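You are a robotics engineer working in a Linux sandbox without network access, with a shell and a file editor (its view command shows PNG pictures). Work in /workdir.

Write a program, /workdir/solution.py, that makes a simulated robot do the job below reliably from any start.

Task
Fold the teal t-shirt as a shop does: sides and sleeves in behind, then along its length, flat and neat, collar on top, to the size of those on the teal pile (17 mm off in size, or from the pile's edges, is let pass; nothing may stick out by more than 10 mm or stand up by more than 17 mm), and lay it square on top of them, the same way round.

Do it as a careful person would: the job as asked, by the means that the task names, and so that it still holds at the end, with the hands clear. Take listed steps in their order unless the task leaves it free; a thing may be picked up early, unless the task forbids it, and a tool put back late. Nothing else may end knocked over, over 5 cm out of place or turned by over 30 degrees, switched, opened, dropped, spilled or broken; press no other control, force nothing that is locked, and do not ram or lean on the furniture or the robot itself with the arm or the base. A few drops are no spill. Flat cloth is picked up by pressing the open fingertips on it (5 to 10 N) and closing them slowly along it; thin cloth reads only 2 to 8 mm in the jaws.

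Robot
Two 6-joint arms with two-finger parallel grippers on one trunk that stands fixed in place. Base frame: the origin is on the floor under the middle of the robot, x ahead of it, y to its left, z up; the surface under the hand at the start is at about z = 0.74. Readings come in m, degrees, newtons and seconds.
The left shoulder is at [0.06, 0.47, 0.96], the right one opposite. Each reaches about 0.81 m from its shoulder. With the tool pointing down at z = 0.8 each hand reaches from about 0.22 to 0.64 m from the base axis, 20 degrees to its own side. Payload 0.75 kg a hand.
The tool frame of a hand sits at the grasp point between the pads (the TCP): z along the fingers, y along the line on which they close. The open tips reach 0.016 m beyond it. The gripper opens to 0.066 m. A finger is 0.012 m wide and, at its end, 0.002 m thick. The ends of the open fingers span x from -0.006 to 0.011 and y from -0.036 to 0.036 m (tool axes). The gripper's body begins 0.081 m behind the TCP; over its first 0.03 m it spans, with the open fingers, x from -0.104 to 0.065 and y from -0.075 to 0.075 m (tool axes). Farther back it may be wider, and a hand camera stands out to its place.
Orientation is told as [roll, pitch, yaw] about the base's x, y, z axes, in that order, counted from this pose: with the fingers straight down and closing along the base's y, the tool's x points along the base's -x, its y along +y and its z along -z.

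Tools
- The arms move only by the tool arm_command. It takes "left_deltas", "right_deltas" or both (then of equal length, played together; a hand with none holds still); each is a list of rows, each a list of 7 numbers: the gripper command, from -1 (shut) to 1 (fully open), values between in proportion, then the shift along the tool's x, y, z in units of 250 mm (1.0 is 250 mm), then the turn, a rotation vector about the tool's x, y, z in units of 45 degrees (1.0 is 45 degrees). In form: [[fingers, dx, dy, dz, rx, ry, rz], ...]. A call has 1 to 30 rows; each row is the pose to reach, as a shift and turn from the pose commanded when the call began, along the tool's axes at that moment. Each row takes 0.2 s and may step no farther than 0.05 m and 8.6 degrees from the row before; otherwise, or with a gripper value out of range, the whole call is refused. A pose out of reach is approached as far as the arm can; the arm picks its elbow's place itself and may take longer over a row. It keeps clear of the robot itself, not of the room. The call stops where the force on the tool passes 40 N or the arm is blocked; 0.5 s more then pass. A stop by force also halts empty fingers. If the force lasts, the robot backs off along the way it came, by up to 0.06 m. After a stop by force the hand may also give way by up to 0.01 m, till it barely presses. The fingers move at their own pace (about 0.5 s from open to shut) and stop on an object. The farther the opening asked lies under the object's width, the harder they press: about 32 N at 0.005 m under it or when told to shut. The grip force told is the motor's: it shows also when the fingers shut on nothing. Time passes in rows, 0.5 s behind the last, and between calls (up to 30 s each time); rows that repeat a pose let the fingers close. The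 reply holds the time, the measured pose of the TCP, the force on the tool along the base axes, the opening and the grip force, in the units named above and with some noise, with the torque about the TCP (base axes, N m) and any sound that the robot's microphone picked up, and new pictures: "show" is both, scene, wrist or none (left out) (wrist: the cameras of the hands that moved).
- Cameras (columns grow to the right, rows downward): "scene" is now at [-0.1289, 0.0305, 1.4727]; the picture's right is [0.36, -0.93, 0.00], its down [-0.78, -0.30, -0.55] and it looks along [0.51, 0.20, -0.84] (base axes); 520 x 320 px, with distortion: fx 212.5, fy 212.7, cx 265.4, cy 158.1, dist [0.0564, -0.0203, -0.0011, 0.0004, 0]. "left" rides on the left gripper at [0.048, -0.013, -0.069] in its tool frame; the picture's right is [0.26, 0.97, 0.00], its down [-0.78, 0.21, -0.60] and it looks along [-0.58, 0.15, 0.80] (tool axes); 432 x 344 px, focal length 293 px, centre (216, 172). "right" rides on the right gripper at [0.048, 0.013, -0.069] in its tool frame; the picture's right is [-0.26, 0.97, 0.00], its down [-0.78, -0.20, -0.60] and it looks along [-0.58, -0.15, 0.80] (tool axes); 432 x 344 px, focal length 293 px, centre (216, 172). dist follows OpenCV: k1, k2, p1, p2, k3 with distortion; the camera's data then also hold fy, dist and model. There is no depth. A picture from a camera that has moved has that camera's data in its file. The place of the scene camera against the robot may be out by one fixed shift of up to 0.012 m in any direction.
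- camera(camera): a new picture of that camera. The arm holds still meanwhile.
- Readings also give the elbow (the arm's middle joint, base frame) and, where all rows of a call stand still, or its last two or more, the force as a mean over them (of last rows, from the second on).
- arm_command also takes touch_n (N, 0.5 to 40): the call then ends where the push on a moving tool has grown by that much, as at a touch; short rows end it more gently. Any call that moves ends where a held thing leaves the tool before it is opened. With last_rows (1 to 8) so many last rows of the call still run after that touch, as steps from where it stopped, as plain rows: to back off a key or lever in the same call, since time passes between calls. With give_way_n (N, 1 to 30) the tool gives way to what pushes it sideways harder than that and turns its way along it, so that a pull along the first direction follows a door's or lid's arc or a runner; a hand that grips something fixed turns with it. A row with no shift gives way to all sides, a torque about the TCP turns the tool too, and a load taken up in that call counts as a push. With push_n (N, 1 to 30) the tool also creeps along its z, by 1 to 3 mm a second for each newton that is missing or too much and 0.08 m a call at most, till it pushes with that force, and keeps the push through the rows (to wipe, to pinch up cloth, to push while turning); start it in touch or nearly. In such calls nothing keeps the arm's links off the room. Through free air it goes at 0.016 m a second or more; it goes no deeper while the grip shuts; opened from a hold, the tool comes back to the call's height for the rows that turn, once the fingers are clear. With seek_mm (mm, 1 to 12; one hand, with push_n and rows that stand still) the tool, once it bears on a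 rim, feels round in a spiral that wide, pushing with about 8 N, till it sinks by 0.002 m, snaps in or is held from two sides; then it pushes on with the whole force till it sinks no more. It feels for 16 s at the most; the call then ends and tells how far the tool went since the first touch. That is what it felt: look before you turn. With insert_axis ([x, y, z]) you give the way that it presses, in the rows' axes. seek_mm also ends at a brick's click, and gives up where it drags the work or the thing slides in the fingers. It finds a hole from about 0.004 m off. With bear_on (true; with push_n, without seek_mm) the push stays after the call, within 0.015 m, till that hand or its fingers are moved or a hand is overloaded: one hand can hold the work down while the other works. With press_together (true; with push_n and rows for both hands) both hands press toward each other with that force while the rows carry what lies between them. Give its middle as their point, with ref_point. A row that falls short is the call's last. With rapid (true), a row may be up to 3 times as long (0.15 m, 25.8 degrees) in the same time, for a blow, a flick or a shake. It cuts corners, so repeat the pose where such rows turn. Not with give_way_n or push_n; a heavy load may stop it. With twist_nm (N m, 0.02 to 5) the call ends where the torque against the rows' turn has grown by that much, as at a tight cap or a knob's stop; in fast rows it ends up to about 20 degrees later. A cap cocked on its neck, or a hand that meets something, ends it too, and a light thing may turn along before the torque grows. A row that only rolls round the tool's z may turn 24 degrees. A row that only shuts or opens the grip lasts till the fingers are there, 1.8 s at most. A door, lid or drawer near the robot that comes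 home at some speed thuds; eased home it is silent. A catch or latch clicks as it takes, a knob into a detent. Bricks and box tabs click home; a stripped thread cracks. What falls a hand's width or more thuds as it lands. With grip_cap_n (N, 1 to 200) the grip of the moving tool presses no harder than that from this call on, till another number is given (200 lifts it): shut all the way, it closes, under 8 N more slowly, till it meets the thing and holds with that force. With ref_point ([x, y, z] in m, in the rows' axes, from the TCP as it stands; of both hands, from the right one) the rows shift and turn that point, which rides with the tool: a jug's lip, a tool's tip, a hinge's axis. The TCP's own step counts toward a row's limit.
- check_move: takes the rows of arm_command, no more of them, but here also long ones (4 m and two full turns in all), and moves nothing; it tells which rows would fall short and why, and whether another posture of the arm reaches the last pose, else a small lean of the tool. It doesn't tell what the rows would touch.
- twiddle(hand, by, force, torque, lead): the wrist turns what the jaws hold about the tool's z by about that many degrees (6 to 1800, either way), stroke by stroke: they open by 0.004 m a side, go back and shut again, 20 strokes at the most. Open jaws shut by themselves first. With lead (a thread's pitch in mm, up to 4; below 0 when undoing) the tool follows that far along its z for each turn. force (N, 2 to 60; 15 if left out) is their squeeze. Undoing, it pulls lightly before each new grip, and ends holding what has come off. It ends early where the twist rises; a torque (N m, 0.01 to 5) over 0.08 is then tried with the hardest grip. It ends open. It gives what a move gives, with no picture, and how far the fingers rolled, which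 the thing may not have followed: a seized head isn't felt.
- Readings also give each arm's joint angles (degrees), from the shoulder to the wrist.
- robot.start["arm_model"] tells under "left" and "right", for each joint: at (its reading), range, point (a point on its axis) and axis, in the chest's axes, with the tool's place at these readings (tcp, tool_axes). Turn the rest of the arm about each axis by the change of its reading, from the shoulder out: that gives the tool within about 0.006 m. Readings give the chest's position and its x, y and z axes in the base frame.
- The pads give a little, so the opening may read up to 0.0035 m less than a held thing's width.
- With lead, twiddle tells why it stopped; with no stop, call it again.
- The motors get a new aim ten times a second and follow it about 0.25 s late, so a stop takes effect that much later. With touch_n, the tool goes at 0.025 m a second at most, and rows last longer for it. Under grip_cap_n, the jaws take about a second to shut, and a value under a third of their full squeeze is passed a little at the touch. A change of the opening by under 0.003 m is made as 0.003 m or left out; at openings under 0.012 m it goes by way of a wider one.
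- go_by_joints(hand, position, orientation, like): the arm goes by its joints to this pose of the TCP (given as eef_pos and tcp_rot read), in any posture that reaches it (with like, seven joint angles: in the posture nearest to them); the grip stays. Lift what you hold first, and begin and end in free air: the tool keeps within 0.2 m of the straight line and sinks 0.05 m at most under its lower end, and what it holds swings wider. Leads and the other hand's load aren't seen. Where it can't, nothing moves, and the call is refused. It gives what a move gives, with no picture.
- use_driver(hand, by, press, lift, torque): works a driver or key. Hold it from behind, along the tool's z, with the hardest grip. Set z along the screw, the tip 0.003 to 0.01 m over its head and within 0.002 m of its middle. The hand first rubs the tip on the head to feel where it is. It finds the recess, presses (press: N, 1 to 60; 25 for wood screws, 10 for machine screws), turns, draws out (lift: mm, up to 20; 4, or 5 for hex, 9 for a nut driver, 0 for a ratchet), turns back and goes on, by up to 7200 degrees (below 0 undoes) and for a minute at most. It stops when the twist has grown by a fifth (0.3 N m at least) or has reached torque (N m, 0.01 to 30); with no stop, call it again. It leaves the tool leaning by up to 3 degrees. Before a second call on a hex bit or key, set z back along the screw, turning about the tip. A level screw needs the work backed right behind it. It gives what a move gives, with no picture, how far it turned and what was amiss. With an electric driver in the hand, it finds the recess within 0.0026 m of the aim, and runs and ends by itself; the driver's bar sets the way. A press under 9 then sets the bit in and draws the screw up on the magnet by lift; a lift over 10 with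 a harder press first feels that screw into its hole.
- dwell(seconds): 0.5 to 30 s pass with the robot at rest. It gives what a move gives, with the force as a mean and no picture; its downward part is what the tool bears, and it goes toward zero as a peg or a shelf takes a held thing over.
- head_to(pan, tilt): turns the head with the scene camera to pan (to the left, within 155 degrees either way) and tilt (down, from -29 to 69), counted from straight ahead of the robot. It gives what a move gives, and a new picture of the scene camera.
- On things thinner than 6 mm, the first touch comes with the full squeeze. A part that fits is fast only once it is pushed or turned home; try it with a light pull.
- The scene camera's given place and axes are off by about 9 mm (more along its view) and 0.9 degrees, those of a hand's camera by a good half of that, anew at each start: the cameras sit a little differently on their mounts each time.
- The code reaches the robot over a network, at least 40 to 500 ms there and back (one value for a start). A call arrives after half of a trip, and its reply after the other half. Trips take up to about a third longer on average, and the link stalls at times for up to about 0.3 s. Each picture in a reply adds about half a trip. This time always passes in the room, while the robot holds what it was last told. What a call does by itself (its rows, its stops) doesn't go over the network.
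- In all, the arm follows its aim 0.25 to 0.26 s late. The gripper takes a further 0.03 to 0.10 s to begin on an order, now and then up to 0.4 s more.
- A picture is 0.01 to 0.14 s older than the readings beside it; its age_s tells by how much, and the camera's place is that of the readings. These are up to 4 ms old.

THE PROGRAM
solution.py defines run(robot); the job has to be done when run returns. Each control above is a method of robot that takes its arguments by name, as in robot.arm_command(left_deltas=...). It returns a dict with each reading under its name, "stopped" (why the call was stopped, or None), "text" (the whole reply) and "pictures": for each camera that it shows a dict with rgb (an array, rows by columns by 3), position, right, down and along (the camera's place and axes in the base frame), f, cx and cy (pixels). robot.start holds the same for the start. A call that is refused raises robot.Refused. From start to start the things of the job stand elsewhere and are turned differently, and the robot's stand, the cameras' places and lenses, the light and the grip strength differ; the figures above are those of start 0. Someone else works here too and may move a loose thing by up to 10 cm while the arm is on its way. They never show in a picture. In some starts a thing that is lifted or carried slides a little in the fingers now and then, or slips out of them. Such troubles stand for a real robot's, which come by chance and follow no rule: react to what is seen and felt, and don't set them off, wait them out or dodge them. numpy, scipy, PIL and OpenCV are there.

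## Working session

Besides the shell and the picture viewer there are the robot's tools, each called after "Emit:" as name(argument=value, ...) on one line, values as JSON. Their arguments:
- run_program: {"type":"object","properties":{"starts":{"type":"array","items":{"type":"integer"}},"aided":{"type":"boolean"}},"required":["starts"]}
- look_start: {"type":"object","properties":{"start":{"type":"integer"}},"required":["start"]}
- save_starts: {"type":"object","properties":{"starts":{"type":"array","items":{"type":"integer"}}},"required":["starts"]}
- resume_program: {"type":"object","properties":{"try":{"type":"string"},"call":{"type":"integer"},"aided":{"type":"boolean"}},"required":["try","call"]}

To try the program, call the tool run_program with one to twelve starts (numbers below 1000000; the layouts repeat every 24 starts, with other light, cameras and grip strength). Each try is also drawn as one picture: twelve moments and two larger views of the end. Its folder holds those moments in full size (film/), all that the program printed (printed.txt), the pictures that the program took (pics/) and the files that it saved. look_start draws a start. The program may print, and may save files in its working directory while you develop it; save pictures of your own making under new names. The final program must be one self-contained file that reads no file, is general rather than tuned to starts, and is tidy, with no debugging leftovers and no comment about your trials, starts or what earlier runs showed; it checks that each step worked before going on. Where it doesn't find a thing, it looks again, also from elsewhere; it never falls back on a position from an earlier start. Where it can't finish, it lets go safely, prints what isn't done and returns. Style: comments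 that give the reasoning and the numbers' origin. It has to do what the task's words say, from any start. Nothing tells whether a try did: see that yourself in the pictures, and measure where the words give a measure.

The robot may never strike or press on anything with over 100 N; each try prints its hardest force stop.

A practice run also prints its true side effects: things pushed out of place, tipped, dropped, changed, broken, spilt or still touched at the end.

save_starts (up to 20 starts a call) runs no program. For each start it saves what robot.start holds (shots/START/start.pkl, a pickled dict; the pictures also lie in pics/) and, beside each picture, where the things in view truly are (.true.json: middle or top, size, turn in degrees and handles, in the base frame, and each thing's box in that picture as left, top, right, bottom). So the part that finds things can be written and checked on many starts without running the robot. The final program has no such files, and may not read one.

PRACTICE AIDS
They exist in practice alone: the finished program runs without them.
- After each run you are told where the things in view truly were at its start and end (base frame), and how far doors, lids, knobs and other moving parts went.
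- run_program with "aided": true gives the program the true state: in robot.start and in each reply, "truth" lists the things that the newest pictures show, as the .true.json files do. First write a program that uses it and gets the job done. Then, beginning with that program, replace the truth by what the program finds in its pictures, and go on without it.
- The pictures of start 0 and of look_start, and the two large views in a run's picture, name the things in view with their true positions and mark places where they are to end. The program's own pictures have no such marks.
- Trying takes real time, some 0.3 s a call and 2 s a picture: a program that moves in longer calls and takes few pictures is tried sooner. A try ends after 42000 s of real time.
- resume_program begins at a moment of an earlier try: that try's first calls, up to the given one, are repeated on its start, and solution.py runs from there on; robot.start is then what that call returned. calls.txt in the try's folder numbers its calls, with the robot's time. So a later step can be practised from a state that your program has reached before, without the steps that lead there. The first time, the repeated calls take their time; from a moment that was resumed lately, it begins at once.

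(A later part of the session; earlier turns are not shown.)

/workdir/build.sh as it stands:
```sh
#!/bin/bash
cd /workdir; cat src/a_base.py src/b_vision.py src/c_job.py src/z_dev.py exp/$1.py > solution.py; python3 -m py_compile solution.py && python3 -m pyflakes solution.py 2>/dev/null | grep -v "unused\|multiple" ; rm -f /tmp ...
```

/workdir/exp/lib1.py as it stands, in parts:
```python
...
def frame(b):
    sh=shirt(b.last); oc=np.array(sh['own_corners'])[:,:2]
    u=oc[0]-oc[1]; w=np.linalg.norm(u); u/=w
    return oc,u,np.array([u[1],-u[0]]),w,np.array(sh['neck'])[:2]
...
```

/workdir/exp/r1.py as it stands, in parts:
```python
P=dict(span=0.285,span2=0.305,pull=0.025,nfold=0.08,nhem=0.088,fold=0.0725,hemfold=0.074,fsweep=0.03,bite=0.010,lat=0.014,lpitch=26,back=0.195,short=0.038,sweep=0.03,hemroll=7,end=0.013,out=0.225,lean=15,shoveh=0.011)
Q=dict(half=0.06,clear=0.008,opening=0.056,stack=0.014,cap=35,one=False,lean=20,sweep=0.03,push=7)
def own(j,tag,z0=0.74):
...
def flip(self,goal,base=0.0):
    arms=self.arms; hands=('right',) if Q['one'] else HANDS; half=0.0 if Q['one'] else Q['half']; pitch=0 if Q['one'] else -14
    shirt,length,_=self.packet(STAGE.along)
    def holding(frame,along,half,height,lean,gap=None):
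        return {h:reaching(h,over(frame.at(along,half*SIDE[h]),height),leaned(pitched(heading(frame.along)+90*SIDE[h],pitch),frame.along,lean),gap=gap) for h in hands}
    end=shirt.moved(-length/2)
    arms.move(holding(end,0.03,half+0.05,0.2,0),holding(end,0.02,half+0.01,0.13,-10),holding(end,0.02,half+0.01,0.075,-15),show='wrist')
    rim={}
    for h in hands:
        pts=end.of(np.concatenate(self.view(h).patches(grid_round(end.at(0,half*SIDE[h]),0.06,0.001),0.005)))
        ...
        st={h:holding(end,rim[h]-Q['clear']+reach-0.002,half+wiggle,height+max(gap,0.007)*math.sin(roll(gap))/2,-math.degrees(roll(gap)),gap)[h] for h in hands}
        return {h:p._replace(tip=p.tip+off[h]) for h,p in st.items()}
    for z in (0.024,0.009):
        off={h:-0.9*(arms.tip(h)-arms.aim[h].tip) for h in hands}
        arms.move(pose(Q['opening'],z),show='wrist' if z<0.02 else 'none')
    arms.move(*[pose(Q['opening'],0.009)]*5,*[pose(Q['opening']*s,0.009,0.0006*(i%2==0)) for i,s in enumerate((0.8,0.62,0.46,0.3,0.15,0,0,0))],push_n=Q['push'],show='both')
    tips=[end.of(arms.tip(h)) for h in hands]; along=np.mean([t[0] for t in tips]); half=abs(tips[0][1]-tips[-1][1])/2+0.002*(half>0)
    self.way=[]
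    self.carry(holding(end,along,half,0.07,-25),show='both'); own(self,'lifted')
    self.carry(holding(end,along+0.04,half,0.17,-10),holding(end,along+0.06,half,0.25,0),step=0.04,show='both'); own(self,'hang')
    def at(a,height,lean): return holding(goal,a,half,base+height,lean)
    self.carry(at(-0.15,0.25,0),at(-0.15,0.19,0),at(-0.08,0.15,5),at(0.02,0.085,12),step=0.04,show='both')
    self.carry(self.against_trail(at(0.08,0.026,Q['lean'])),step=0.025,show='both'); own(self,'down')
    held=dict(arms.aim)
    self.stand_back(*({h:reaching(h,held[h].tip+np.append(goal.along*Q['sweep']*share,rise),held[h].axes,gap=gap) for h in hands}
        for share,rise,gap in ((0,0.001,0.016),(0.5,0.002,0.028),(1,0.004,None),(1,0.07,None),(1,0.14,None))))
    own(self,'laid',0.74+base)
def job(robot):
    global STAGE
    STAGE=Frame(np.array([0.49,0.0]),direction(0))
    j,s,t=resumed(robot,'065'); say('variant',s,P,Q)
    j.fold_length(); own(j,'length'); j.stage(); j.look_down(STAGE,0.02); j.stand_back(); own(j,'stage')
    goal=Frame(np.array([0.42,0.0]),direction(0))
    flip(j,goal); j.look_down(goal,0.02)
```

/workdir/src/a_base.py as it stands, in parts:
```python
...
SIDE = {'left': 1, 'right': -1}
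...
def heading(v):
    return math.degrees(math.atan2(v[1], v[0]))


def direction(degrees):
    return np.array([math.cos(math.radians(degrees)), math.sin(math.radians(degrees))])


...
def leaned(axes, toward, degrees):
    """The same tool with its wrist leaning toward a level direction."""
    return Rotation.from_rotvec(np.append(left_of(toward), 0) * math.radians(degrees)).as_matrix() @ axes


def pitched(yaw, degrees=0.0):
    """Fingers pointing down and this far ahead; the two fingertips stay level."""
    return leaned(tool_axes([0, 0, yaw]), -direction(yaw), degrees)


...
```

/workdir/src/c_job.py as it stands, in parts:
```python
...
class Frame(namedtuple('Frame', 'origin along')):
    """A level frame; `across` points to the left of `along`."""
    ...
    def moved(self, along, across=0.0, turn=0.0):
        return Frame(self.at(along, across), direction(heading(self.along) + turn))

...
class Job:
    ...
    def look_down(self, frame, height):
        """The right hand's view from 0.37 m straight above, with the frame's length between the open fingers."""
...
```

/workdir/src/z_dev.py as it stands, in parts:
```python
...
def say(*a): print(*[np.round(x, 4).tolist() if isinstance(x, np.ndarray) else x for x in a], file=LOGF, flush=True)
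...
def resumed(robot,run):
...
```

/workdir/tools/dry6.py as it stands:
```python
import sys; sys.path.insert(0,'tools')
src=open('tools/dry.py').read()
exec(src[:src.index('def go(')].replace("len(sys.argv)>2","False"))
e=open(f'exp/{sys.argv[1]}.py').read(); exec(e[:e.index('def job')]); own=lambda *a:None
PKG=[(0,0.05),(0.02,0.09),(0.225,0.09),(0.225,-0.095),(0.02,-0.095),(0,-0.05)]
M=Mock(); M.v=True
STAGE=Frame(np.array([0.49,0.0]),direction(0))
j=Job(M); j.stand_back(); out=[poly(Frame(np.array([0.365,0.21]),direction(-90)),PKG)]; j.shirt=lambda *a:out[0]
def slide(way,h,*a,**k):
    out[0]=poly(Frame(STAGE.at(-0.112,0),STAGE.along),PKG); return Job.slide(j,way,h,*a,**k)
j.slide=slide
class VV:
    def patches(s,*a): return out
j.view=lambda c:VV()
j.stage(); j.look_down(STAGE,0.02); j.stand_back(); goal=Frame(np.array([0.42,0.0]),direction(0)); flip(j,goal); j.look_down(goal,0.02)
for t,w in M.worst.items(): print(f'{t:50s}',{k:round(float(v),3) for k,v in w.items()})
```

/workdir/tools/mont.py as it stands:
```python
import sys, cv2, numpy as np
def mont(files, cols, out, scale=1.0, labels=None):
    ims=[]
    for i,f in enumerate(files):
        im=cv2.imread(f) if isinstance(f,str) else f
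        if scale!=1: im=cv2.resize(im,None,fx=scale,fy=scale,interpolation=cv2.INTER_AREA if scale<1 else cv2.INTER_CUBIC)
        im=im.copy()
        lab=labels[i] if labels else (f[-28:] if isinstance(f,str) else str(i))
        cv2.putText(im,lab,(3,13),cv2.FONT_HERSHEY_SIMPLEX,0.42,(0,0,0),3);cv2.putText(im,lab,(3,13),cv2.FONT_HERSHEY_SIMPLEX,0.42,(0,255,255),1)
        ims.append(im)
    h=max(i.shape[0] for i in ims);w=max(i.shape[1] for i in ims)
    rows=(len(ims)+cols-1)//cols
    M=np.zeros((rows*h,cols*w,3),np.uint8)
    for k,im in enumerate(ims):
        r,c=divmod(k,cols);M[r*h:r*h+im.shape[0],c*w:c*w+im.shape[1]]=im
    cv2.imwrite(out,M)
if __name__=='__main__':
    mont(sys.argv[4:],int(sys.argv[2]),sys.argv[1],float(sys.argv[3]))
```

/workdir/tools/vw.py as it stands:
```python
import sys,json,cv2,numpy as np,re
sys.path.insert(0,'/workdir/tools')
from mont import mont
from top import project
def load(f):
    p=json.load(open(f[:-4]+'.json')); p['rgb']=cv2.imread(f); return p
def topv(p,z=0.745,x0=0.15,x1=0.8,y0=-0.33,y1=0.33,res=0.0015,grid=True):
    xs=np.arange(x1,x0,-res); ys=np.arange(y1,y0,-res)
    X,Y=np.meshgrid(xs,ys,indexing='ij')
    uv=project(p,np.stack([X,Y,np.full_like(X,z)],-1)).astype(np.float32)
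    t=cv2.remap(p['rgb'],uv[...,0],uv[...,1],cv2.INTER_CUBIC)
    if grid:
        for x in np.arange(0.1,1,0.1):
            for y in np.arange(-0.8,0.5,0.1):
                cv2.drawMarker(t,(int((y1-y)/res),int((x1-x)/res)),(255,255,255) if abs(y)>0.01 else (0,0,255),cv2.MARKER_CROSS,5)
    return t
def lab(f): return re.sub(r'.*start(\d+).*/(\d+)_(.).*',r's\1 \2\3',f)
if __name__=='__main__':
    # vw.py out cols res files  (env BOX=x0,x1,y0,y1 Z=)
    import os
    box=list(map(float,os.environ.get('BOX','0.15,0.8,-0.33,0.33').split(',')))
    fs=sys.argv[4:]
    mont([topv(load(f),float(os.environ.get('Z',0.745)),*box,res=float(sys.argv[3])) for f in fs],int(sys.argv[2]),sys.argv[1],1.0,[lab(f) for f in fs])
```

```bash
cd /workdir && V=flip python3 tools/dry6.py r1 | head -64 | cut -c1-170
```

```text
flip l [0.315 0.402 1.094] z[ 0.34 -0.11] [ 78. -10.] r [ 0.315 -0.403  1.094] z[0.34 0.11] [78. 10.] 0.671
flip l [0.331 0.354 1.068] z[ 0.28 -0.09] [ 76. -37.] r [ 0.331 -0.355  1.068] z[0.28 0.09] [76. 37.] 0.551
flip l [0.346 0.305 1.042] z[ 0.21 -0.08] [ 74. -60.] r [ 0.346 -0.307  1.042] z[0.21 0.08] [74. 59.] 0.435
flip l [0.361 0.256 1.016] z[ 0.15 -0.1 ] [ 73. -79.] r [ 0.361 -0.259  1.016] z[0.15 0.1 ] [73. 78.] 0.337
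flip l [0.377 0.207 0.991] z[ 0.09 -0.13] [ 72. -96.] r [ 0.377 -0.21   0.991] z[0.09 0.13] [72. 96.] 0.256
flip l [0.392 0.157 0.965] z[ 0.04 -0.18] [  70. -113.] r [ 0.392 -0.161  0.965] z[0.04 0.18] [ 70. 112.] 0.192
flip l [0.408 0.107 0.94 ] z[ 0.   -0.24] [  69. -129.] r [ 0.408 -0.113  0.94 ] z[-0.    0.24] [ 69. 128.] 0.137
flip l [0.398 0.067 0.87 ] z[ 0.17 -0.24] [  49. -137.] r [ 0.398 -0.073  0.87 ] z[0.17 0.24] [ 48. 136.] 0.06
flip l [0.398 0.067 0.815] z[ 0.25 -0.24] [  35. -142.] r [ 0.398 -0.073  0.815] z[0.25 0.24] [ 35. 142.] 0.06
flip l [0.395 0.057 0.756] z[ 0.24 -0.24] [  29. -144.] r [ 0.397 -0.063  0.756] z[0.24 0.24] [ 28. 143.] 0.041
flip l [0.395 0.057 0.756] z[ 0.24 -0.24] [  29. -144.] r [ 0.397 -0.063  0.756] z[0.24 0.24] [ 28. 143.] 0.041
flip l [0.395 0.058 0.756] z[ 0.3  -0.24] [  25. -152.] r [ 0.397 -0.063  0.756] z[0.3  0.24] [ 25. 151.] 0.042
flip l [0.395 0.058 0.756] z[ 0.39 -0.24] [  21. -169.] r [ 0.395 -0.063  0.755] z[0.26 0.24] [ 27. 145.] 0.041
flip l [0.395 0.058 0.756] z[ 0.4  -0.24] [  21. -170.] r [ 0.39  -0.063  0.755] z[-0.02  0.24] [ 45. 127.] 0.042
flip l [0.395 0.058 0.756] z[ 0.41 -0.24] [  21. -172.] r [ 0.385 -0.063  0.755] z[-0.3   0.24] [ 65. 123.] 0.046
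flip l [0.395 0.058 0.756] z[ 0.41 -0.24] [  21. -173.] r [ 0.381 -0.063  0.757] z[-0.55  0.24] [ 86. 125.] 0.044
flip l [0.395 0.058 0.756] z[ 0.42 -0.24] [  21. -175.] r [ 0.378 -0.063  0.76 ] z[-0.76  0.24] [109. 136.] 0.041
flip l [0.395 0.058 0.756] z[ 0.43 -0.24] [  21. -176.] r [ 0.376 -0.063  0.764] z[-0.9   0.24] [122. 146.] 0.056
flip l [0.395 0.058 0.756] z[ 0.43 -0.24] [  21. -178.] r [ 0.374 -0.063  0.768] z[-0.97  0.24] [128. 155.] 0.084
flip l [0.395 0.058 0.756] z[ 0.44 -0.24] [  20. -180.] r [ 0.375 -0.063  0.773] z[-0.95  0.24] [133. 166.] 0.114
flip l [0.395 0.058 0.756] z[ 0.45 -0.24] [ 20. 179.] r [ 0.376 -0.063  0.777] z[-0.85  0.24] [134. 179.] 0.143
flip l [0.395 0.058 0.756] z[ 0.45 -0.24] [ 20. 177.] r [ 0.379 -0.063  0.781] z[-0.69  0.24] [ 133. -168.] 0.166
flip l [0.395 0.058 0.756] z[ 0.46 -0.24] [ 20. 175.] r [ 0.382 -0.063  0.783] z[-0.46  0.24] [ 129. -157.] 0.169
flip l [0.395 0.058 0.756] z[ 0.47 -0.24] [ 20. 174.] r [ 0.386 -0.063  0.785] z[-0.2   0.24] [ 123. -148.] 0.165
flip l [0.395 0.058 0.756] z[ 0.47 -0.24] [ 20. 172.] r [ 0.391 -0.063  0.785] z[0.09 0.24] [ 115. -141.] 0.143
flip l [0.395 0.058 0.756] z[ 0.48 -0.24] [ 20. 170.] r [ 0.395 -0.063  0.784] z[0.36 0.24] [ 124. -134.] 0.113
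flip l [0.395 0.058 0.756] z[ 0.49 -0.24] [ 20. 169.] r [ 0.399 -0.063  0.782] z[0.6  0.24] [ 121. -122.] 0.083
flip l [0.395 0.058 0.756] z[ 0.49 -0.24] [ 20. 167.] r [ 0.402 -0.063  0.778] z[0.8  0.24] [ 111. -113.] 0.055
flip l [0.395 0.058 0.756] z[ 0.5  -0.24] [ 20. 165.] r [ 0.404 -0.063  0.774] z[0.92 0.24] [  98. -107.] 0.042
flip l [0.395 0.058 0.756] z[ 0.51 -0.24] [ 20. 164.] r [ 0.404 -0.063  0.77 ] z[0.97 0.24] [  82. -104.] 0.045
flip l [0.395 0.058 0.756] z[ 0.51 -0.24] [ 21. 162.] r [ 0.404 -0.063  0.765] z[0.94 0.24] [  63. -105.] 0.047
flip l [0.395 0.058 0.756] z[ 0.52 -0.24] [ 21. 160.] r [ 0.402 -0.063  0.761] z[0.82 0.24] [  44. -112.] 0.043
flip l [0.395 0.058 0.756] z[ 0.52 -0.24] [ 21. 159.] r [ 0.399 -0.063  0.757] z[0.64 0.24] [  26. -133.] 0.042
flip l [0.395 0.057 0.754] z[ 0.56 -0.24] [ 22. 150.] r [ 0.397 -0.063  0.754] z[0.56 0.24] [  21. -149.] 0.041
flip l [0.395 0.057 0.751] z[ 0.56 -0.24] [ 22. 149.] r [ 0.397 -0.063  0.751] z[0.56 0.24] [  21. -148.] 0.041
flip l [0.395 0.057 0.751] z[ 0.56 -0.24] [ 22. 149.] r [ 0.397 -0.063  0.751] z[0.56 0.24] [  21. -148.] 0.041
flip.carry l [0.395 0.058 0.754] z[ 0.55 -0.24] [ 22. 152.] r [ 0.4   -0.063  0.757] z[0.76 0.24] [  37. -117.] 0.041
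flip.carry l [0.395 0.058 0.757] z[ 0.54 -0.24] [ 21. 154.] r [ 0.402 -0.063  0.764] z[0.9  0.24] [  56. -107.] 0.044
flip.carry l [0.395 0.058 0.759] z[ 0.54 -0.24] [ 21. 157.] r [ 0.404 -0.063  0.771] z[0.97 0.24] [  75. -105.] 0.046
flip.carry l [0.395 0.058 0.762] z[ 0.53 -0.24] [ 21. 159.] r [ 0.403 -0.063  0.778] z[0.95 0.24] [  92. -106.] 0.043
flip.carry l [0.395 0.058 0.765] z[ 0.52 -0.24] [ 21. 162.] r [ 0.402 -0.063  0.785] z[0.85 0.24] [ 107. -110.] 0.045
flip.carry l [0.395 0.058 0.768] z[ 0.52 -0.24] [ 21. 164.] r [ 0.399 -0.063  0.792] z[0.69 0.24] [ 118. -118.] 0.068
flip.carry l [0.395 0.058 0.771] z[ 0.51 -0.24] [ 22. 167.] r [ 0.396 -0.063  0.798] z[0.46 0.24] [ 125. -129.] 0.098
flip.carry l [0.395 0.058 0.773] z[ 0.5  -0.24] [ 22. 170.] r [ 0.392 -0.063  0.802] z[0.2  0.24] [ 126. -139.] 0.128
flip.carry l [0.395 0.058 0.776] z[ 0.5  -0.24] [ 22. 172.] r [ 0.387 -0.063  0.805] z[-0.08  0.24] [ 119. -145.] 0.157
flip.carry l [0.396 0.058 0.779] z[ 0.49 -0.24] [ 22. 175.] r [ 0.383 -0.063  0.807] z[-0.36  0.24] [ 126. -152.] 0.168
flip.carry l [0.396 0.059 0.782] z[ 0.48 -0.24] [ 22. 177.] r [ 0.379 -0.064  0.808] z[-0.6   0.24] [ 131. -162.] 0.168
flip.carry l [0.396 0.059 0.785] z[ 0.47 -0.24] [ 23. 179.] r [ 0.376 -0.064  0.807] z[-0.79  0.24] [ 133. -173.] 0.157
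flip.carry l [0.396 0.059 0.787] z[ 0.47 -0.24] [  23. -178.] r [ 0.374 -0.064  0.806] z[-0.92  0.24] [133. 174.] 0.129
flip.carry l [0.396 0.059 0.79 ] z[ 0.46 -0.24] [  23. -176.] r [ 0.373 -0.064  0.804] z[-0.97  0.24] [131. 163.] 0.099
flip.carry l [0.396 0.059 0.793] z[ 0.45 -0.24] [  24. -174.] r [ 0.374 -0.064  0.803] z[-0.94  0.24] [126. 153.] 0.07
flip.carry l [0.396 0.059 0.796] z[ 0.45 -0.24] [  24. -172.] r [ 0.376 -0.064  0.802] z[-0.83  0.24] [119. 146.] 0.048
flip.carry l [0.396 0.059 0.799] z[ 0.44 -0.24] [  25. -170.] r [ 0.379 -0.064  0.801] z[-0.65  0.24] [ 97. 130.] 0.045
flip.carry l [0.396 0.059 0.802] z[ 0.43 -0.24] [  25. -168.] r [ 0.383 -0.064  0.801] z[-0.41  0.24] [ 78. 125.] 0.048
flip.carry l [0.396 0.059 0.804] z[ 0.42 -0.24] [  26. -166.] r [ 0.387 -0.064  0.803] z[-0.14  0.24] [ 59. 127.] 0.047
flip.carry l [0.396 0.059 0.807] z[ 0.42 -0.24] [  27. -165.] r [ 0.392 -0.064  0.806] z[0.14 0.24] [ 41. 136.] 0.045
flip.carry l [0.396 0.059 0.81 ] z[ 0.41 -0.24] [  27. -163.] r [ 0.396 -0.065  0.81 ] z[0.41 0.24] [ 27. 163.] 0.045
flip.carry l [0.423 0.059 0.877] z[ 0.25 -0.24] [  47. -139.] r [ 0.423 -0.065  0.877] z[0.25 0.24] [ 47. 138.] 0.045
flip.carry l [0.443 0.059 0.937] z[ 0.11 -0.24] [  68. -133.] r [ 0.443 -0.065  0.937] z[0.11 0.24] [ 68. 132.] 0.045
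flip.carry l [0.456 0.059 0.99 ] z[ 0.   -0.24] [  90. -133.] r [ 0.456 -0.065  0.99 ] z[-0.    0.24] [ 89. 132.] 0.045
flip.carry l [0.382 0.06  0.99 ] z[-0.   -0.24] [  78. -137.] r [ 0.382 -0.064  0.99 ] z[-0.    0.24] [ 78. 137.] 0.045
flip.carry l [0.307 0.062 0.99 ] z[-0.   -0.24] [  72. -143.] r [ 0.307 -0.063  0.99 ] z[-0.    0.24] [ 72. 143.] 0.045
flip.carry l [0.27  0.062 0.96 ] z[-0.   -0.24] [  64. -147.] r [ 0.27  -0.062  0.96 ] z[-0.    0.24] [ 64. 147.] 0.045
flip.carry l [0.293 0.062 0.917] z[-0.03 -0.24] [  60. -142.] r [ 0.293 -0.062  0.917] z[-0.03  0.24] [ 60. 142.] 0.045Exception ignored on flushing sys.stdout:
BrokenPipeError: [Errno 32] Broken pipe
```

```bash
cd /workdir && python3 - <<'E'
s=open('exp/r1.py').read()
s=s.replace("pitch=0 if Q['one'] else -14","pitch=0 if Q['one'] else Q['pitch']; slant=0 if Q['one'] else Q['slant']")
s=s.replace("leaned(pitched(heading(frame.along)+90*SIDE[h],pitch),frame.along,lean),gap=gap)","leaned(pitched(heading(frame.along)-(90+slant)*SIDE[h],pitch),direction(heading(frame.along)-slant*SIDE[h]*(lean<0)),lean),gap=gap)")
s=s.replace("Q=dict(half=0.06,","Q=dict(pitch=22,slant=15,half=0.06,")
s=s.replace("np.array([0.49,0.0])","np.array([0.47,0.04])")
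open('exp/r1.py','w').write(s)
E
sed -i 's/np.array(\[0.49,0.0\])/np.array([0.47,0.04])/' tools/dry6.py; ./build.sh r1; python3 tools/dry6.py r1;  V=flip python3 tools/dry6.py r1 | cut -c1-170 | sed -n 7,40p
```

```text
stand_back                                         {'slack': 0.029, 'j7': 103.112, 'bend': 67.045, 'gap': 0.233, 'near': 0.241, 'low': 0.314}
stage.slide.slide.press                            {'slack': 0.006, 'j7': 114.327, 'bend': 26.82, 'gap': 0.006, 'near': 0.249, 'low': 0.075}
stage.slide.slide.press.stand_back                 {'slack': 0.01, 'j7': 94.439, 'bend': 37.783, 'gap': 0.035, 'near': 0.241, 'low': 0.12}
look_down                                          {'slack': -0.018, 'j7': 123.644, 'bend': 67.256, 'gap': 0.376, 'near': 0.255, 'low': 0.297}
flip                                               {'slack': 0.027, 'j7': 172.623, 'bend': 2.842, 'gap': 0.072, 'near': 0.253, 'low': 0.022}
flip.carry                                         {'slack': -0.046, 'j7': 106.147, 'bend': 2.321, 'gap': 0.043, 'near': 0.459, 'low': -0.138}
flip.stand_back                                    {'slack': 0.004, 'j7': 95.477, 'bend': 57.823, 'gap': 0.1, 'near': 0.241, 'low': 0.047}
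flip l [0.378 0.107 0.842] z[ 0.1  -0.41] [34. 83.] r [ 0.378 -0.032  0.842] z[0.1  0.41] [ 38. -70.] 0.089
flip l [0.375 0.097 0.756] z[ 0.13 -0.42] [20. 97.] r [ 0.377 -0.022  0.756] z[0.13 0.42] [ 25. -76.] 0.072
flip l [0.375 0.097 0.756] z[ 0.13 -0.42] [20. 97.] r [ 0.377 -0.022  0.756] z[0.13 0.42] [ 25. -76.] 0.072
flip l [0.375 0.098 0.756] z[ 0.18 -0.44] [ 15. 103.] r [ 0.377 -0.023  0.756] z[0.18 0.44] [ 19. -76.] 0.077
flip l [0.375 0.098 0.756] z[ 0.33 -0.48] [   5. -173.] r [ 0.377 -0.023  0.756] z[0.33 0.48] [  5. -62.] 0.086
flip l [0.375 0.097 0.754] z[ 0.42 -0.5 ] [  13. -119.] r [ 0.377 -0.022  0.754] z[0.42 0.5 ] [ 6. 80.] 0.091
flip l [0.375 0.097 0.751] z[ 0.42 -0.5 ] [  13. -119.] r [ 0.377 -0.022  0.751] z[0.42 0.5 ] [ 6. 82.] 0.091
flip l [0.375 0.097 0.751] z[ 0.42 -0.5 ] [  13. -119.] r [ 0.377 -0.022  0.751] z[0.42 0.5 ] [ 6. 82.] 0.091
flip.carry l [0.378 0.097 0.757] z[ 0.61 -0.55] [  38. -101.] r [ 0.377 -0.023  0.754] z[0.41 0.5 ] [ 5. 78.] 0.09
flip.carry l [0.38  0.096 0.763] z[ 0.74 -0.58] [ 62. -95.] r [ 0.377 -0.023  0.757] z[0.4 0.5] [ 4. 72.] 0.091
flip.carry l [0.382 0.096 0.77 ] z[ 0.8 -0.6] [ 84. -91.] r [ 0.377 -0.023  0.759] z[0.4  0.49] [ 3. 62.] 0.097
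flip.carry l [0.381 0.096 0.778] z[ 0.78 -0.6 ] [102. -86.] r [ 0.377 -0.023  0.762] z[0.39 0.49] [ 3. 48.] 0.114
flip.carry l [0.38  0.097 0.785] z[ 0.69 -0.57] [116. -79.] r [ 0.377 -0.023  0.765] z[0.39 0.49] [ 2. 27.] 0.135
flip.carry l [0.378 0.097 0.791] z[ 0.54 -0.53] [127. -69.] r [ 0.377 -0.023  0.768] z[0.38 0.49] [2. 2.] 0.158
flip.carry l [0.375 0.098 0.796] z[ 0.33 -0.48] [133. -57.] r [ 0.377 -0.023  0.771] z[0.37 0.49] [  3. -19.] 0.179
flip.carry l [0.371 0.099 0.801] z[ 0.08 -0.41] [136. -46.] r [ 0.376 -0.023  0.773] z[0.37 0.49] [  4. -33.] 0.193
flip.carry l [0.367 0.101 0.804] z[-0.18 -0.34] [136. -38.] r [ 0.376 -0.023  0.776] z[0.36 0.48] [  4. -42.] 0.203
flip.carry l [0.363 0.102 0.806] z[-0.43 -0.27] [129. -40.] r [ 0.376 -0.023  0.779] z[0.35 0.48] [  5. -48.] 0.204
flip.carry l [0.36  0.103 0.806] z[-0.65 -0.21] [135. -28.] r [ 0.376 -0.024  0.782] z[0.35 0.48] [  6. -52.] 0.186
flip.carry l [0.357 0.104 0.806] z[-0.83 -0.17] [139. -13.] r [ 0.376 -0.024  0.785] z[0.34 0.48] [  7. -55.] 0.162
flip.carry l [0.355 0.104 0.805] z[-0.95 -0.13] [140.   4.] r [ 0.376 -0.024  0.787] z[0.33 0.48] [  8. -58.] 0.138
flip.carry l [0.355 0.104 0.804] z[-0.99 -0.12] [138.  20.] r [ 0.376 -0.024  0.79 ] z[0.33 0.48] [  9. -59.] 0.114
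flip.carry l [0.355 0.104 0.802] z[-0.96 -0.13] [132.  33.] r [ 0.376 -0.024  0.793] z[0.32 0.47] [ 10. -61.] 0.097
flip.carry l [0.357 0.104 0.801] z[-0.86 -0.16] [115.  56.] r [ 0.376 -0.024  0.796] z[0.31 0.47] [ 11. -62.] 0.084
flip.carry l [0.36  0.103 0.801] z[-0.69 -0.2 ] [96. 67.] r [ 0.376 -0.024  0.799] z[0.31 0.47] [ 12. -63.] 0.059
flip.carry l [0.363 0.103 0.801] z[-0.48 -0.26] [77. 74.] r [ 0.376 -0.024  0.802] z[0.3  0.47] [ 13. -64.] 0.043
flip.carry l [0.368 0.102 0.803] z[-0.23 -0.33] [56. 80.] r [ 0.376 -0.024  0.804] z[0.29 0.47] [ 14. -64.] 0.052
flip.carry l [0.372 0.1   0.806] z[ 0.03 -0.4 ] [35. 85.] r [ 0.376 -0.024  0.807] z[0.29 0.47] [ 15. -65.] 0.07
flip.carry l [0.376 0.1   0.81 ] z[ 0.28 -0.46] [12. 94.] r [ 0.376 -0.025  0.81 ] z[0.28 0.46] [ 16. -65.] 0.086
flip.carry l [0.403 0.099 0.877] z[ 0.13 -0.42] [39. 80.] r [ 0.403 -0.024  0.877] z[0.13 0.42] [ 43. -69.] 0.077
flip.carry l [0.423 0.099 0.937] z[ 0.01 -0.39] [61. 75.] r [ 0.423 -0.024  0.937] z[0.01 0.39] [ 66. -66.] 0.068
flip.carry l [0.436 0.099 0.99 ] z[-0.1  -0.36] [81. 71.] r [ 0.436 -0.025  0.99 ] z[-0.1   0.36] [ 88. -61.] 0.061
flip.carry l [0.37  0.084 0.99 ] z[-0.1  -0.36] [74. 66.] r [ 0.37 -0.04  0.99] z[-0.1   0.36] [ 76. -61.] 0.061
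flip.carry l [0.303 0.07  0.99 ] z[-0.1  -0.36] [68. 60.] r [ 0.303 -0.055  0.99 ] z[-0.1   0.36] [ 69. -58.] 0.061
```

```bash
cd /workdir && python3 - <<'E'
s=open('exp/r1.py').read()
s=s.replace("leaned(pitched(heading(frame.along)-(90+slant)*SIDE[h],pitch),direction(heading(frame.along)-slant*SIDE[h]*(lean<0)),lean),gap=gap)","leaned(pitched(heading(frame.along)+(90-slant)*SIDE[h],pitch),direction(heading(frame.along)-slant*SIDE[h]),lean),gap=gap)")
s=s.replace("Q=dict(pitch=22,slant=15,half=0.06,","Q=dict(pitch=-8,slant=18,half=0.062,").replace("cap=35","cap=24")
s=s.replace("holding(end,along,half,0.07,-25)","holding(end,along,half,0.07,-18)")
open('exp/r1.py','w').write(s)
E
./build.sh r1; python3 tools/dry6.py r1;  V=flip python3 tools/dry6.py r1 | cut -c1-170 | sed -n 7,32p
```

```text
stand_back                                         {'slack': 0.029, 'j7': 103.112, 'bend': 67.045, 'gap': 0.233, 'near': 0.241, 'low': 0.314}
stage.slide.slide.press                            {'slack': 0.006, 'j7': 114.327, 'bend': 26.82, 'gap': 0.006, 'near': 0.249, 'low': 0.075}
stage.slide.slide.press.stand_back                 {'slack': 0.01, 'j7': 94.439, 'bend': 37.783, 'gap': 0.035, 'near': 0.241, 'low': 0.12}
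look_down                                          {'slack': -0.018, 'j7': 123.644, 'bend': 67.256, 'gap': 0.376, 'near': 0.255, 'low': 0.297}
flip                                               {'slack': 0.025, 'j7': 145.719, 'bend': 15.277, 'gap': 0.0, 'near': 0.251, 'low': 0.061}
flip.carry                                         {'slack': 0.004, 'j7': 137.266, 'bend': 22.769, 'gap': 0.0, 'near': 0.457, 'low': 0.09}
flip.stand_back                                    {'slack': 0.004, 'j7': 103.145, 'bend': 68.708, 'gap': 0.009, 'near': 0.241, 'low': 0.089}
flip l [0.378 0.109 0.87 ] z[ 0.12 -0.19] [  50. -117.] r [ 0.378 -0.034  0.87 ] z[0.12 0.19] [ 57. 124.] 0.013
flip l [0.378 0.109 0.815] z[ 0.2  -0.21] [  35. -121.] r [ 0.378 -0.034  0.815] z[0.2  0.21] [ 43. 128.] 0.019
flip l [0.376 0.099 0.756] z[ 0.19 -0.21] [  28. -122.] r [ 0.378 -0.025  0.756] z[0.19 0.21] [ 37. 129.] 0.0
flip l [0.376 0.099 0.756] z[ 0.19 -0.21] [  28. -122.] r [ 0.378 -0.025  0.756] z[0.19 0.21] [ 37. 129.] 0.0
flip l [0.376 0.1   0.756] z[ 0.25 -0.23] [  23. -128.] r [ 0.378 -0.025  0.756] z[0.25 0.23] [ 32. 134.] 0.005
flip l [0.376 0.1   0.754] z[ 0.34 -0.26] [  16. -145.] r [ 0.378 -0.025  0.754] z[0.34 0.26] [ 25. 145.] 0.013
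flip l [0.376 0.1   0.751] z[ 0.34 -0.26] [  15. -146.] r [ 0.378 -0.025  0.751] z[0.34 0.26] [ 25. 146.] 0.013
flip l [0.376 0.1   0.75 ] z[ 0.34 -0.26] [  15. -146.] r [ 0.378 -0.025  0.75 ] z[0.34 0.26] [ 25. 146.] 0.013
flip.carry l [0.377 0.102 0.81 ] z[ 0.25 -0.23] [  31. -125.] r [ 0.377 -0.027  0.81 ] z[0.25 0.23] [ 39. 132.] 0.007
flip.carry l [0.403 0.101 0.877] z[ 0.16 -0.2 ] [  50. -117.] r [ 0.403 -0.026  0.877] z[0.16 0.2 ] [ 58. 124.] 0.0
flip.carry l [0.423 0.101 0.937] z[ 0.07 -0.17] [  70. -114.] r [ 0.423 -0.026  0.937] z[0.09 0.19] [ 75. 120.] 0.0
flip.carry l [0.437 0.101 0.99 ] z[-0.04 -0.13] [  92. -114.] r [ 0.437 -0.027  0.99 ] z[0.02 0.21] [ 93. 120.] 0.0
flip.carry l [0.37  0.086 0.99 ] z[-0.04 -0.13] [  85. -120.] r [ 0.37  -0.041  0.99 ] z[-0.    0.18] [ 84. 123.] 0.0
flip.carry l [0.303 0.072 0.99 ] z[-0.04 -0.13] [  81. -127.] r [ 0.303 -0.056  0.99 ] z[-0.03  0.15] [ 80. 128.] 0.0
flip.carry l [0.27  0.064 0.96 ] z[-0.04 -0.13] [  74. -130.] r [ 0.27  -0.064  0.96 ] z[-0.04  0.13] [ 74. 130.] 0.0
flip.carry l [0.293 0.064 0.917] z[-0.07 -0.12] [  70. -126.] r [ 0.293 -0.064  0.917] z[-0.07  0.12] [ 70. 126.] 0.0
flip.carry l [0.34  0.064 0.89 ] z[-0.13 -0.11] [  73. -121.] r [ 0.34  -0.064  0.89 ] z[-0.13  0.11] [ 73. 121.] 0.0
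flip.carry l [0.39  0.064 0.857] z[-0.18 -0.09] [  79. -117.] r [ 0.39  -0.064  0.857] z[-0.18  0.09] [ 79. 117.] 0.0
flip.carry l [0.44  0.064 0.825] z[-0.24 -0.07] [  91. -114.] r [ 0.44  -0.064  0.825] z[-0.24  0.07] [ 91. 114.] 0.0
flip.carry l [0.47  0.064 0.795] z[-0.18 -0.16] [  81. -109.] r [ 0.47  -0.064  0.795] z[-0.18  0.16] [ 81. 109.] 0.0
flip.carry l [0.5   0.064 0.766] z[-0.12 -0.25] [  73. -103.] r [ 0.5   -0.064  0.766] z[-0.12  0.25] [ 73. 103.] 0.009
lip.stand_back l [0.515 0.064 0.768] z[-0.07 -0.3 ] [  69. -101.] r [ 0.515 -0.064  0.768] z[-0.07  0.3 ] [ 69. 101.] 0.019
lip.stand_back l [0.53  0.064 0.803] z[-0.04 -0.32] [  73. -101.] r [ 0.53  -0.064  0.803] z[-0.04  0.32] [ 73. 101.] 0.025
lip.stand_back l [0.53  0.064 0.871] z[-0.02 -0.34] [  78. -102.] r [ 0.53  -0.064  0.871] z[-0.02  0.34] [ 78. 102.] 0.03
lip.stand_back l [0.511 0.096 0.924] z[ 0.02 -0.32] [ 75. -93.] r [ 0.511 -0.096  0.924] z[0.02 0.32] [75. 93.] 0.081
lip.stand_back l [0.472 0.161 0.959] z[ 0.06 -0.26] [ 71. -77.] r [ 0.472 -0.161  0.959] z[0.06 0.26] [71. 77.] 0.182
```

```bash
cd /workdir && sed -i 's/pitch=-8,slant=18/pitch=-15,slant=8/; s/np.array(\[0.42,0.0\])/np.array([0.4,0.0])/' exp/r1.py tools/dry6.py && ./build.sh r1; python3 tools/dry6.py r1
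```

```text
stand_back                                         {'slack': 0.029, 'j7': 103.112, 'bend': 67.045, 'gap': 0.233, 'near': 0.241, 'low': 0.314}
stage.slide.slide.press                            {'slack': 0.006, 'j7': 114.327, 'bend': 26.82, 'gap': 0.006, 'near': 0.249, 'low': 0.075}
stage.slide.slide.press.stand_back                 {'slack': 0.01, 'j7': 94.439, 'bend': 37.783, 'gap': 0.035, 'near': 0.241, 'low': 0.12}
look_down                                          {'slack': -0.018, 'j7': 123.644, 'bend': 65.28, 'gap': 0.376, 'near': 0.253, 'low': 0.297}
flip                                               {'slack': 0.027, 'j7': 158.479, 'bend': 9.751, 'gap': 0.037, 'near': 0.25, 'low': 0.054}
flip.carry                                         {'slack': 0.005, 'j7': 145.243, 'bend': 16.76, 'gap': 0.027, 'near': 0.448, 'low': 0.078}
flip.stand_back                                    {'slack': 0.004, 'j7': 114.283, 'bend': 69.375, 'gap': 0.044, 'near': 0.241, 'low': 0.073}
```

Emit:
resume_program(try="065_start149", call=40, aided=true)

```text
start 149: the program ran to its end; ended at 195 s after 26 calls; force stops 0; side effects: none; picture: runs/066_start149/film.png
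truly, at the start (base frame, m): teal t-shirt middle [0.4, -0.067, 0.768], its own corners (two of the hem, then the upper outer ends) [[0.336, -0.052, 0.742], [0.369, -0.138, 0.742], [0.4, -0.164, 0.741], [0.352, 0.013, 0.741]], the middle of its top edge [0.501, -0.083, 0.742], 20% lying open
truly, at the end (base frame, m): teal t-shirt middle [0.398, 0.011, 0.755], its own corners (two of the hem, then the upper outer ends) [[0.505, 0.029, 0.763], [0.491, -0.022, 0.751], [0.422, 0.068, 0.769], [0.394, -0.054, 0.75]], the middle of its top edge [0.491, -0.008, 0.757], 26% lying open
```

```bash
cd /workdir; grep -E "OWN|RIM|TROUBLE" runs/066_start149/log.txt | cut -c1-220; grep -A2 -E "^\[[0-9]+\] job.flip" runs/066_start149/log.txt | grep -v "^--" | cut -c1-170; python3 tools/pics.py /tmp/b.png 5 0.85 066 'r:look_down:0,l:flip :1,l:flip!:0,l:flip.carry:0,l:flip.carry:1,r:look_down:1,r:flip :1,r:flip!:0,r:flip.carry:0,r:flip.carry:1,s:flip.carry:1,s:flip.carry:2,l:flip.carry:2,r:flip.carry:3,l:flip.carry:3'
```

```text
OWN length fhem [14 45  7] nhem [ 13 -19   7] ncuff [92 67  5] fcuff [ 95 -61  17] neck [0.376, 0.069, 0.742] top 43 [[0, -69], [199, -77], [209, 77], [12, 84]]
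OWN stage fhem [ 9 45  7] nhem [ 14 -20   6] ncuff [89 65  5] fcuff [ 96 -62  17] neck [0.367, 0.027, 0.742] top 40 [[12, 86], [-1, -70], [203, -77], [206, 77]]
RIM {'left': np.float64(0.014011747133761973), 'right': np.float64(0.0029908514854601995)}
OWN lifted fhem [ 2 49 58] nhem [  6 -21  41] ncuff [71 70  8] fcuff [ 73 -58  17] neck [0.363, 0.027, 0.785] top 69 [[25, 101], [-8, -69], [180, -77], [190, 77]]
OWN hang fhem [ 40  14 251] nhem [-14 -15 228] ncuff [ 76  20 168] fcuff [-40 -30 141] neck [0.427, 0.026, 0.975] top 259 [[-62, -14], [-44, -60], [119, -22], [94, 22]]
OWN down fhem [  3 -42  44] nhem [-12  16  18] ncuff [ 52 -66  26] fcuff [63 58  9] neck [0.466, -0.006, 0.769] top 47 [[149, 83], [-32, 69], [-15, -94], [155, -83]]
OWN laid fhem [ -8 -39  23] nhem [-2 14 11] ncuff [ 80 -64  29] fcuff [88 61 10] neck [0.491, -0.008, 0.757] top 43 [[180, 82], [-26, 71], [-17, -92], [181, -82]]
[16] job.flip both t=162.8 real=274  
     left tip [0.3654, 0.109, 0.814] [-14.6, 14.1, 78.9] err [-3, 5, -1] F [1.0, 0.1, 1.6] gap 0.0659  
     right tip [0.3797, -0.0682, 0.8204] [17.6, 13.3, -75.3] err [12, -29, 5] F [-0.1, -0.1, 0.6] gap 0.0657  
[17] job.flip both t=163.8 real=276  
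     left tip [0.3726, 0.099, 0.7661] [-13.3, 13.6, 79.2] err [-9, 9, -6] F [-0.8, 1.3, 0.5] gap 0.056  
     right tip [0.3654, -0.0366, 0.7673] [16.6, 12.6, -75.5] err [8, -33, 1] F [-1.2, -1.8, -0.3] gap 0.0559  
[18] job.flip both t=164.7 real=282  
     left tip [0.3771, 0.0944, 0.7551] [-13.3, 13.6, 79.1] err [-10, 8, -6] F [-1.6, 2.1, 1.3] gap 0.056  
     right tip [0.3683, -0.0323, 0.7547] [16.6, 12.6, -75.4] err [8, -32, 0] F [-0.2, -1.9, 1.4] gap 0.0559  
[19] job.flip! both t=172.8 real=377  
     left tip [0.3898, 0.0833, 0.7486] [-25.0, 14.3, 76.4] err [3, -3, -7] F [0.7, 0.3, 9.0] gap 0.008  
     right tip [0.379, -0.0224, 0.7462] [27.4, 12.5, -73.2] err [18, -23, -3] F [-0.2, -2.5, 6.7] gap 0.007  
[20] job.flip.carry both t=174.4 real=401  
     left tip [0.3726, 0.0962, 0.7878] [-16.0, 12.1, 77.2] err [-12, 9, -22] F [0.6, 0.0, -0.3] gap 0.0074  
     right tip [0.3742, -0.0264, 0.7868] [16.8, 12.7, -77.3] err [-10, -4, -23] F [-1.1, 0.5, -1.8] gap 0.0042  
[21] job.flip.carry both t=176.5 real=428  
     left tip [0.4391, 0.0885, 0.9753] [1.9, 13.2, 81.8] err [-5, 1, -15] F [-3.0, 2.1, -0.7] gap 0.0072  
     right tip [0.4412, -0.024, 0.9758] [2.4, 16.8, -80.7] err [-3, -2, -14] F [-3.7, -3.9, -1.7] gap 0.0042  
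[22] job.flip.carry both t=180.0 real=462  
     left tip [0.4101, 0.0625, 0.8134] [13.6, 12.7, 85.4] err [-10, 8, -12] F [-2.5, 1.3, -0.1] gap 0.0072  
     right tip [0.4134, -0.0578, 0.8156] [-13.3, 13.8, -85.1] err [-7, -3, -9] F [-2.3, -1.7, 0.2] gap 0.004  
[23] job.flip.carry both t=181.5 real=478  
     left tip [0.4792, 0.0551, 0.7621] [11.5, 21.1, 84.3] err [-10, 7, -14] F [-3.7, 2.6, 1.1] gap 0.0072  
     right tip [0.4787, -0.0548, 0.7628] [-10.5, 22.1, -83.8] err [-7, -3, -12] F [-4.1, -1.7, 2.2] gap 0.004  
[24] job.flip.stand_back both t=191.2 real=530  
     left tip [0.3024, 0.4492, 1.1204] [0.3, -23.2, -20.0] err [2, -1, 0] F [0.7, -0.1, 0.7] gap 0.0635  
     right tip [0.3019, -0.4512, 1.1151] [0.2, -24.5, 19.8] err [2, -1, -5] F [0.6, 0.5, 0.9] gap 0.0659  
```

View /tmp/b.png

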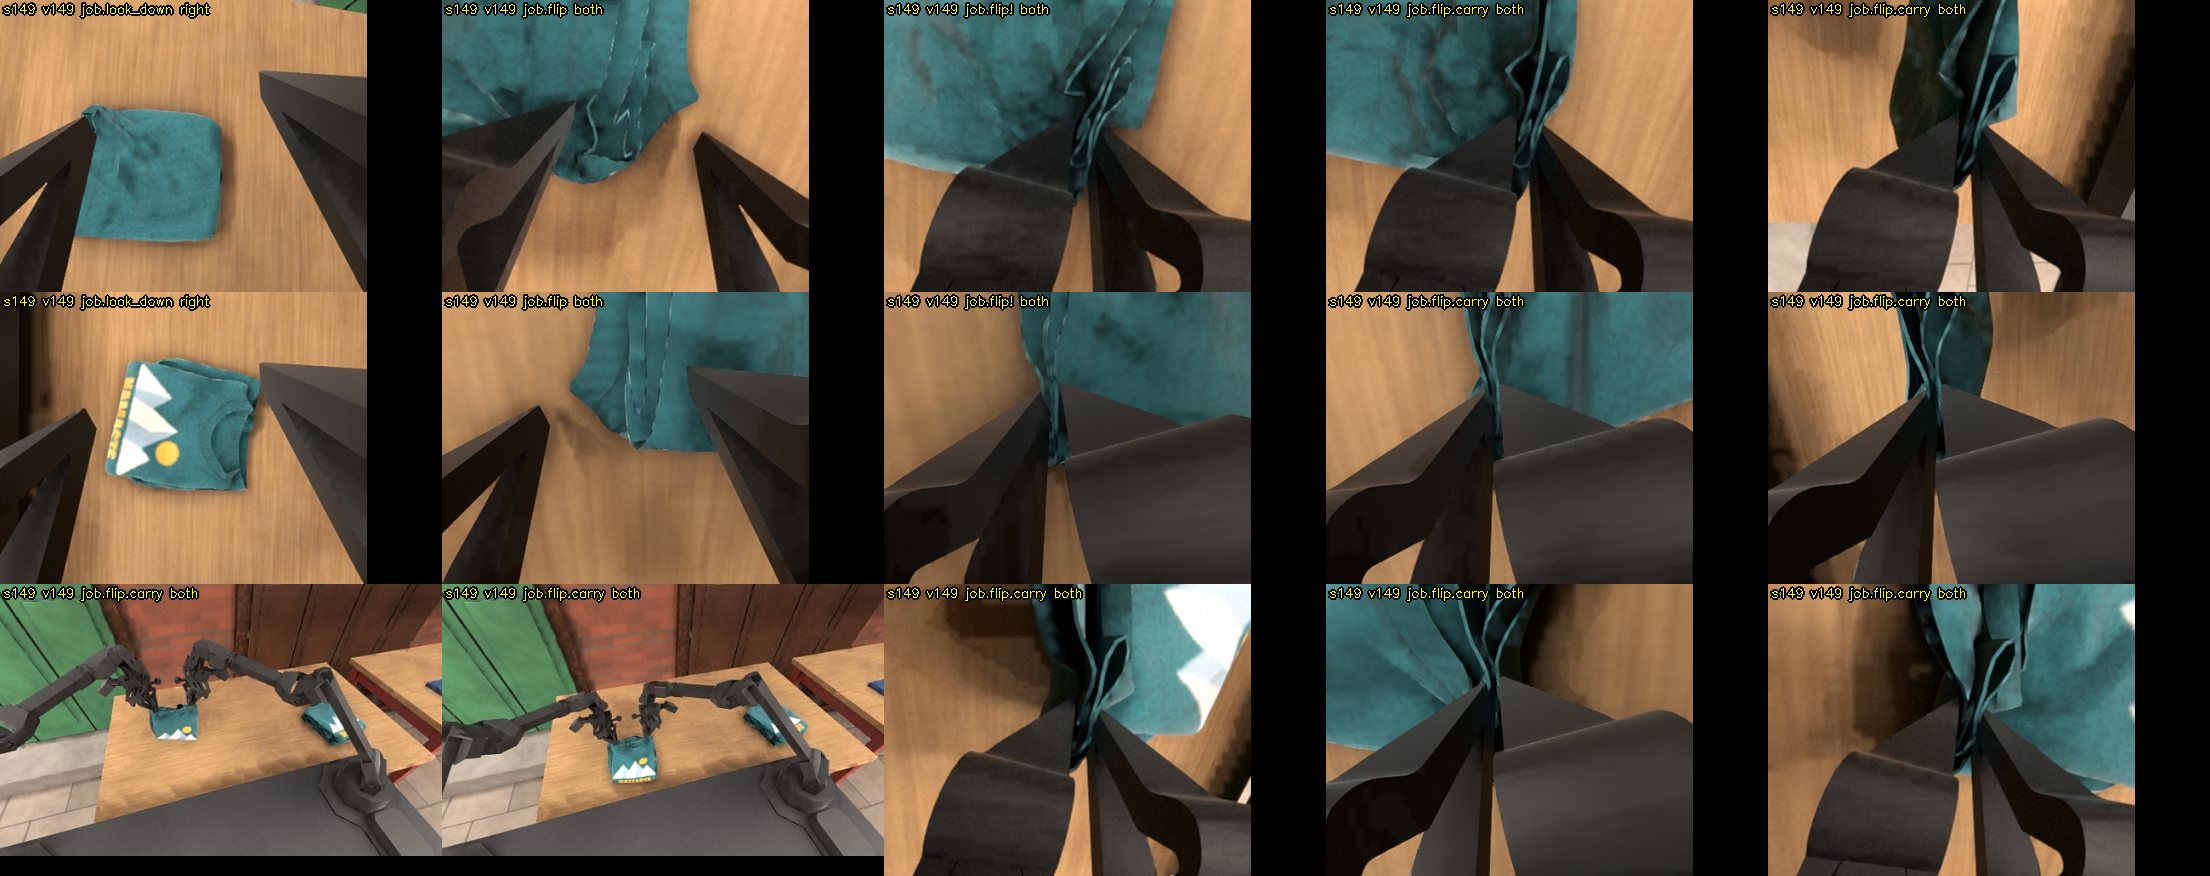

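```bash
cd /workdir && python3 - <<'E'
s=open('exp/r1.py').read()
s=s.replace("slant=0 if Q['one'] else Q['slant']","slant=180 if Q['one'] else Q['slant']")
s=s.replace("direction(heading(frame.along)-slant*SIDE[h])","direction(heading(frame.along)-(slant%180)*SIDE[h])")
s=s.replace("one=False","one=True").replace("opening=0.056","opening=0.064").replace("cap=24","cap=30")
s=s[:s.index("    j,s,t=resumed")]+"""    j,s,t=resumed(robot,'066'); say('variant',s,P,Q)
    goal=Frame(np.array([0.42,-0.15]),direction(0))
    flip(j,goal); j.look_down(goal.moved(0,0,-90),0.02)
"""
open('exp/r2.py','w').write(s)
E
./build.sh r2; python3 tools/dry6.py r2; grep -E "^\[1[0-6]\]" runs/066_start149/log.txt; sed -n 50,58p runs/066_start149/calls.txt
```

```text
stand_back                                         {'slack': 0.029, 'j7': 103.112, 'bend': 67.045, 'gap': 0.233, 'near': 0.241, 'low': 0.314}
stage.slide.slide.press                            {'slack': 0.006, 'j7': 114.327, 'bend': 26.82, 'gap': 0.006, 'near': 0.249, 'low': 0.075}
stage.slide.slide.press.stand_back                 {'slack': 0.01, 'j7': 94.439, 'bend': 37.783, 'gap': 0.035, 'near': 0.241, 'low': 0.12}
look_down                                          {'slack': -0.018, 'j7': 123.644, 'bend': 65.28, 'gap': 0.376, 'near': 0.253, 'low': 0.297}
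flip                                               {'slack': 0.007, 'j7': 35.638, 'bend': 55.262, 'gap': 0.338, 'near': 0.255, 'low': 0.057}
flip.carry                                         {'slack': 0.004, 'j7': 57.636, 'bend': 60.698, 'gap': 0.295, 'near': 0.507, 'low': 0.071}
flip.stand_back                                    {'slack': 0.005, 'j7': 62.155, 'bend': 52.986, 'gap': 0.435, 'near': 0.241, 'low': 0.068}
[10] job.stage.slide.press both t=142.1 real=184  
[11] job.stage.slide.press! both t=147.7 real=251  
[12] job.stage.slide.press.stand_back both t=151.2 real=266  
[13] job.look_down right t=154.5 real=268  ['right hand out of reach, approached as far as the arm can: row 13 (row 13: the arm is stretched; short by 0.017 m and 3.0 degrees)']
[14] job.look_down right t=155.6 real=269  
[15] job.stand_back both t=158.8 real=271  
[16] job.flip both t=162.8 real=274  
50 142.1 s arm_command
51 147.7 s arm_command
52 151.2 s arm_command
53 154.5 s arm_command
54 155.6 s arm_command
55 158.8 s arm_command
56 162.8 s arm_command
57 163.8 s arm_command
58 164.7 s arm_command
```

Emit:
resume_program(try="066_start149", call=55, aided=true)

```text
start 149: the program ran to its end; ended at 192 s after 12 calls; force stops 0; side effects: none; picture: runs/067_start149/film.png
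truly, at the start (base frame, m): teal t-shirt middle [0.4, -0.067, 0.768], its own corners (two of the hem, then the upper outer ends) [[0.336, -0.052, 0.742], [0.369, -0.138, 0.742], [0.4, -0.164, 0.741], [0.352, 0.013, 0.741]], the middle of its top edge [0.501, -0.083, 0.742], 20% lying open
truly, at the end (base frame, m): teal t-shirt middle [0.396, -0.161, 0.757], its own corners (two of the hem, then the upper outer ends) [[0.486, -0.099, 0.753], [0.502, -0.178, 0.75], [0.403, -0.107, 0.775], [0.411, -0.223, 0.75]], the middle of its top edge [0.498, -0.152, 0.75], 25% lying open
```

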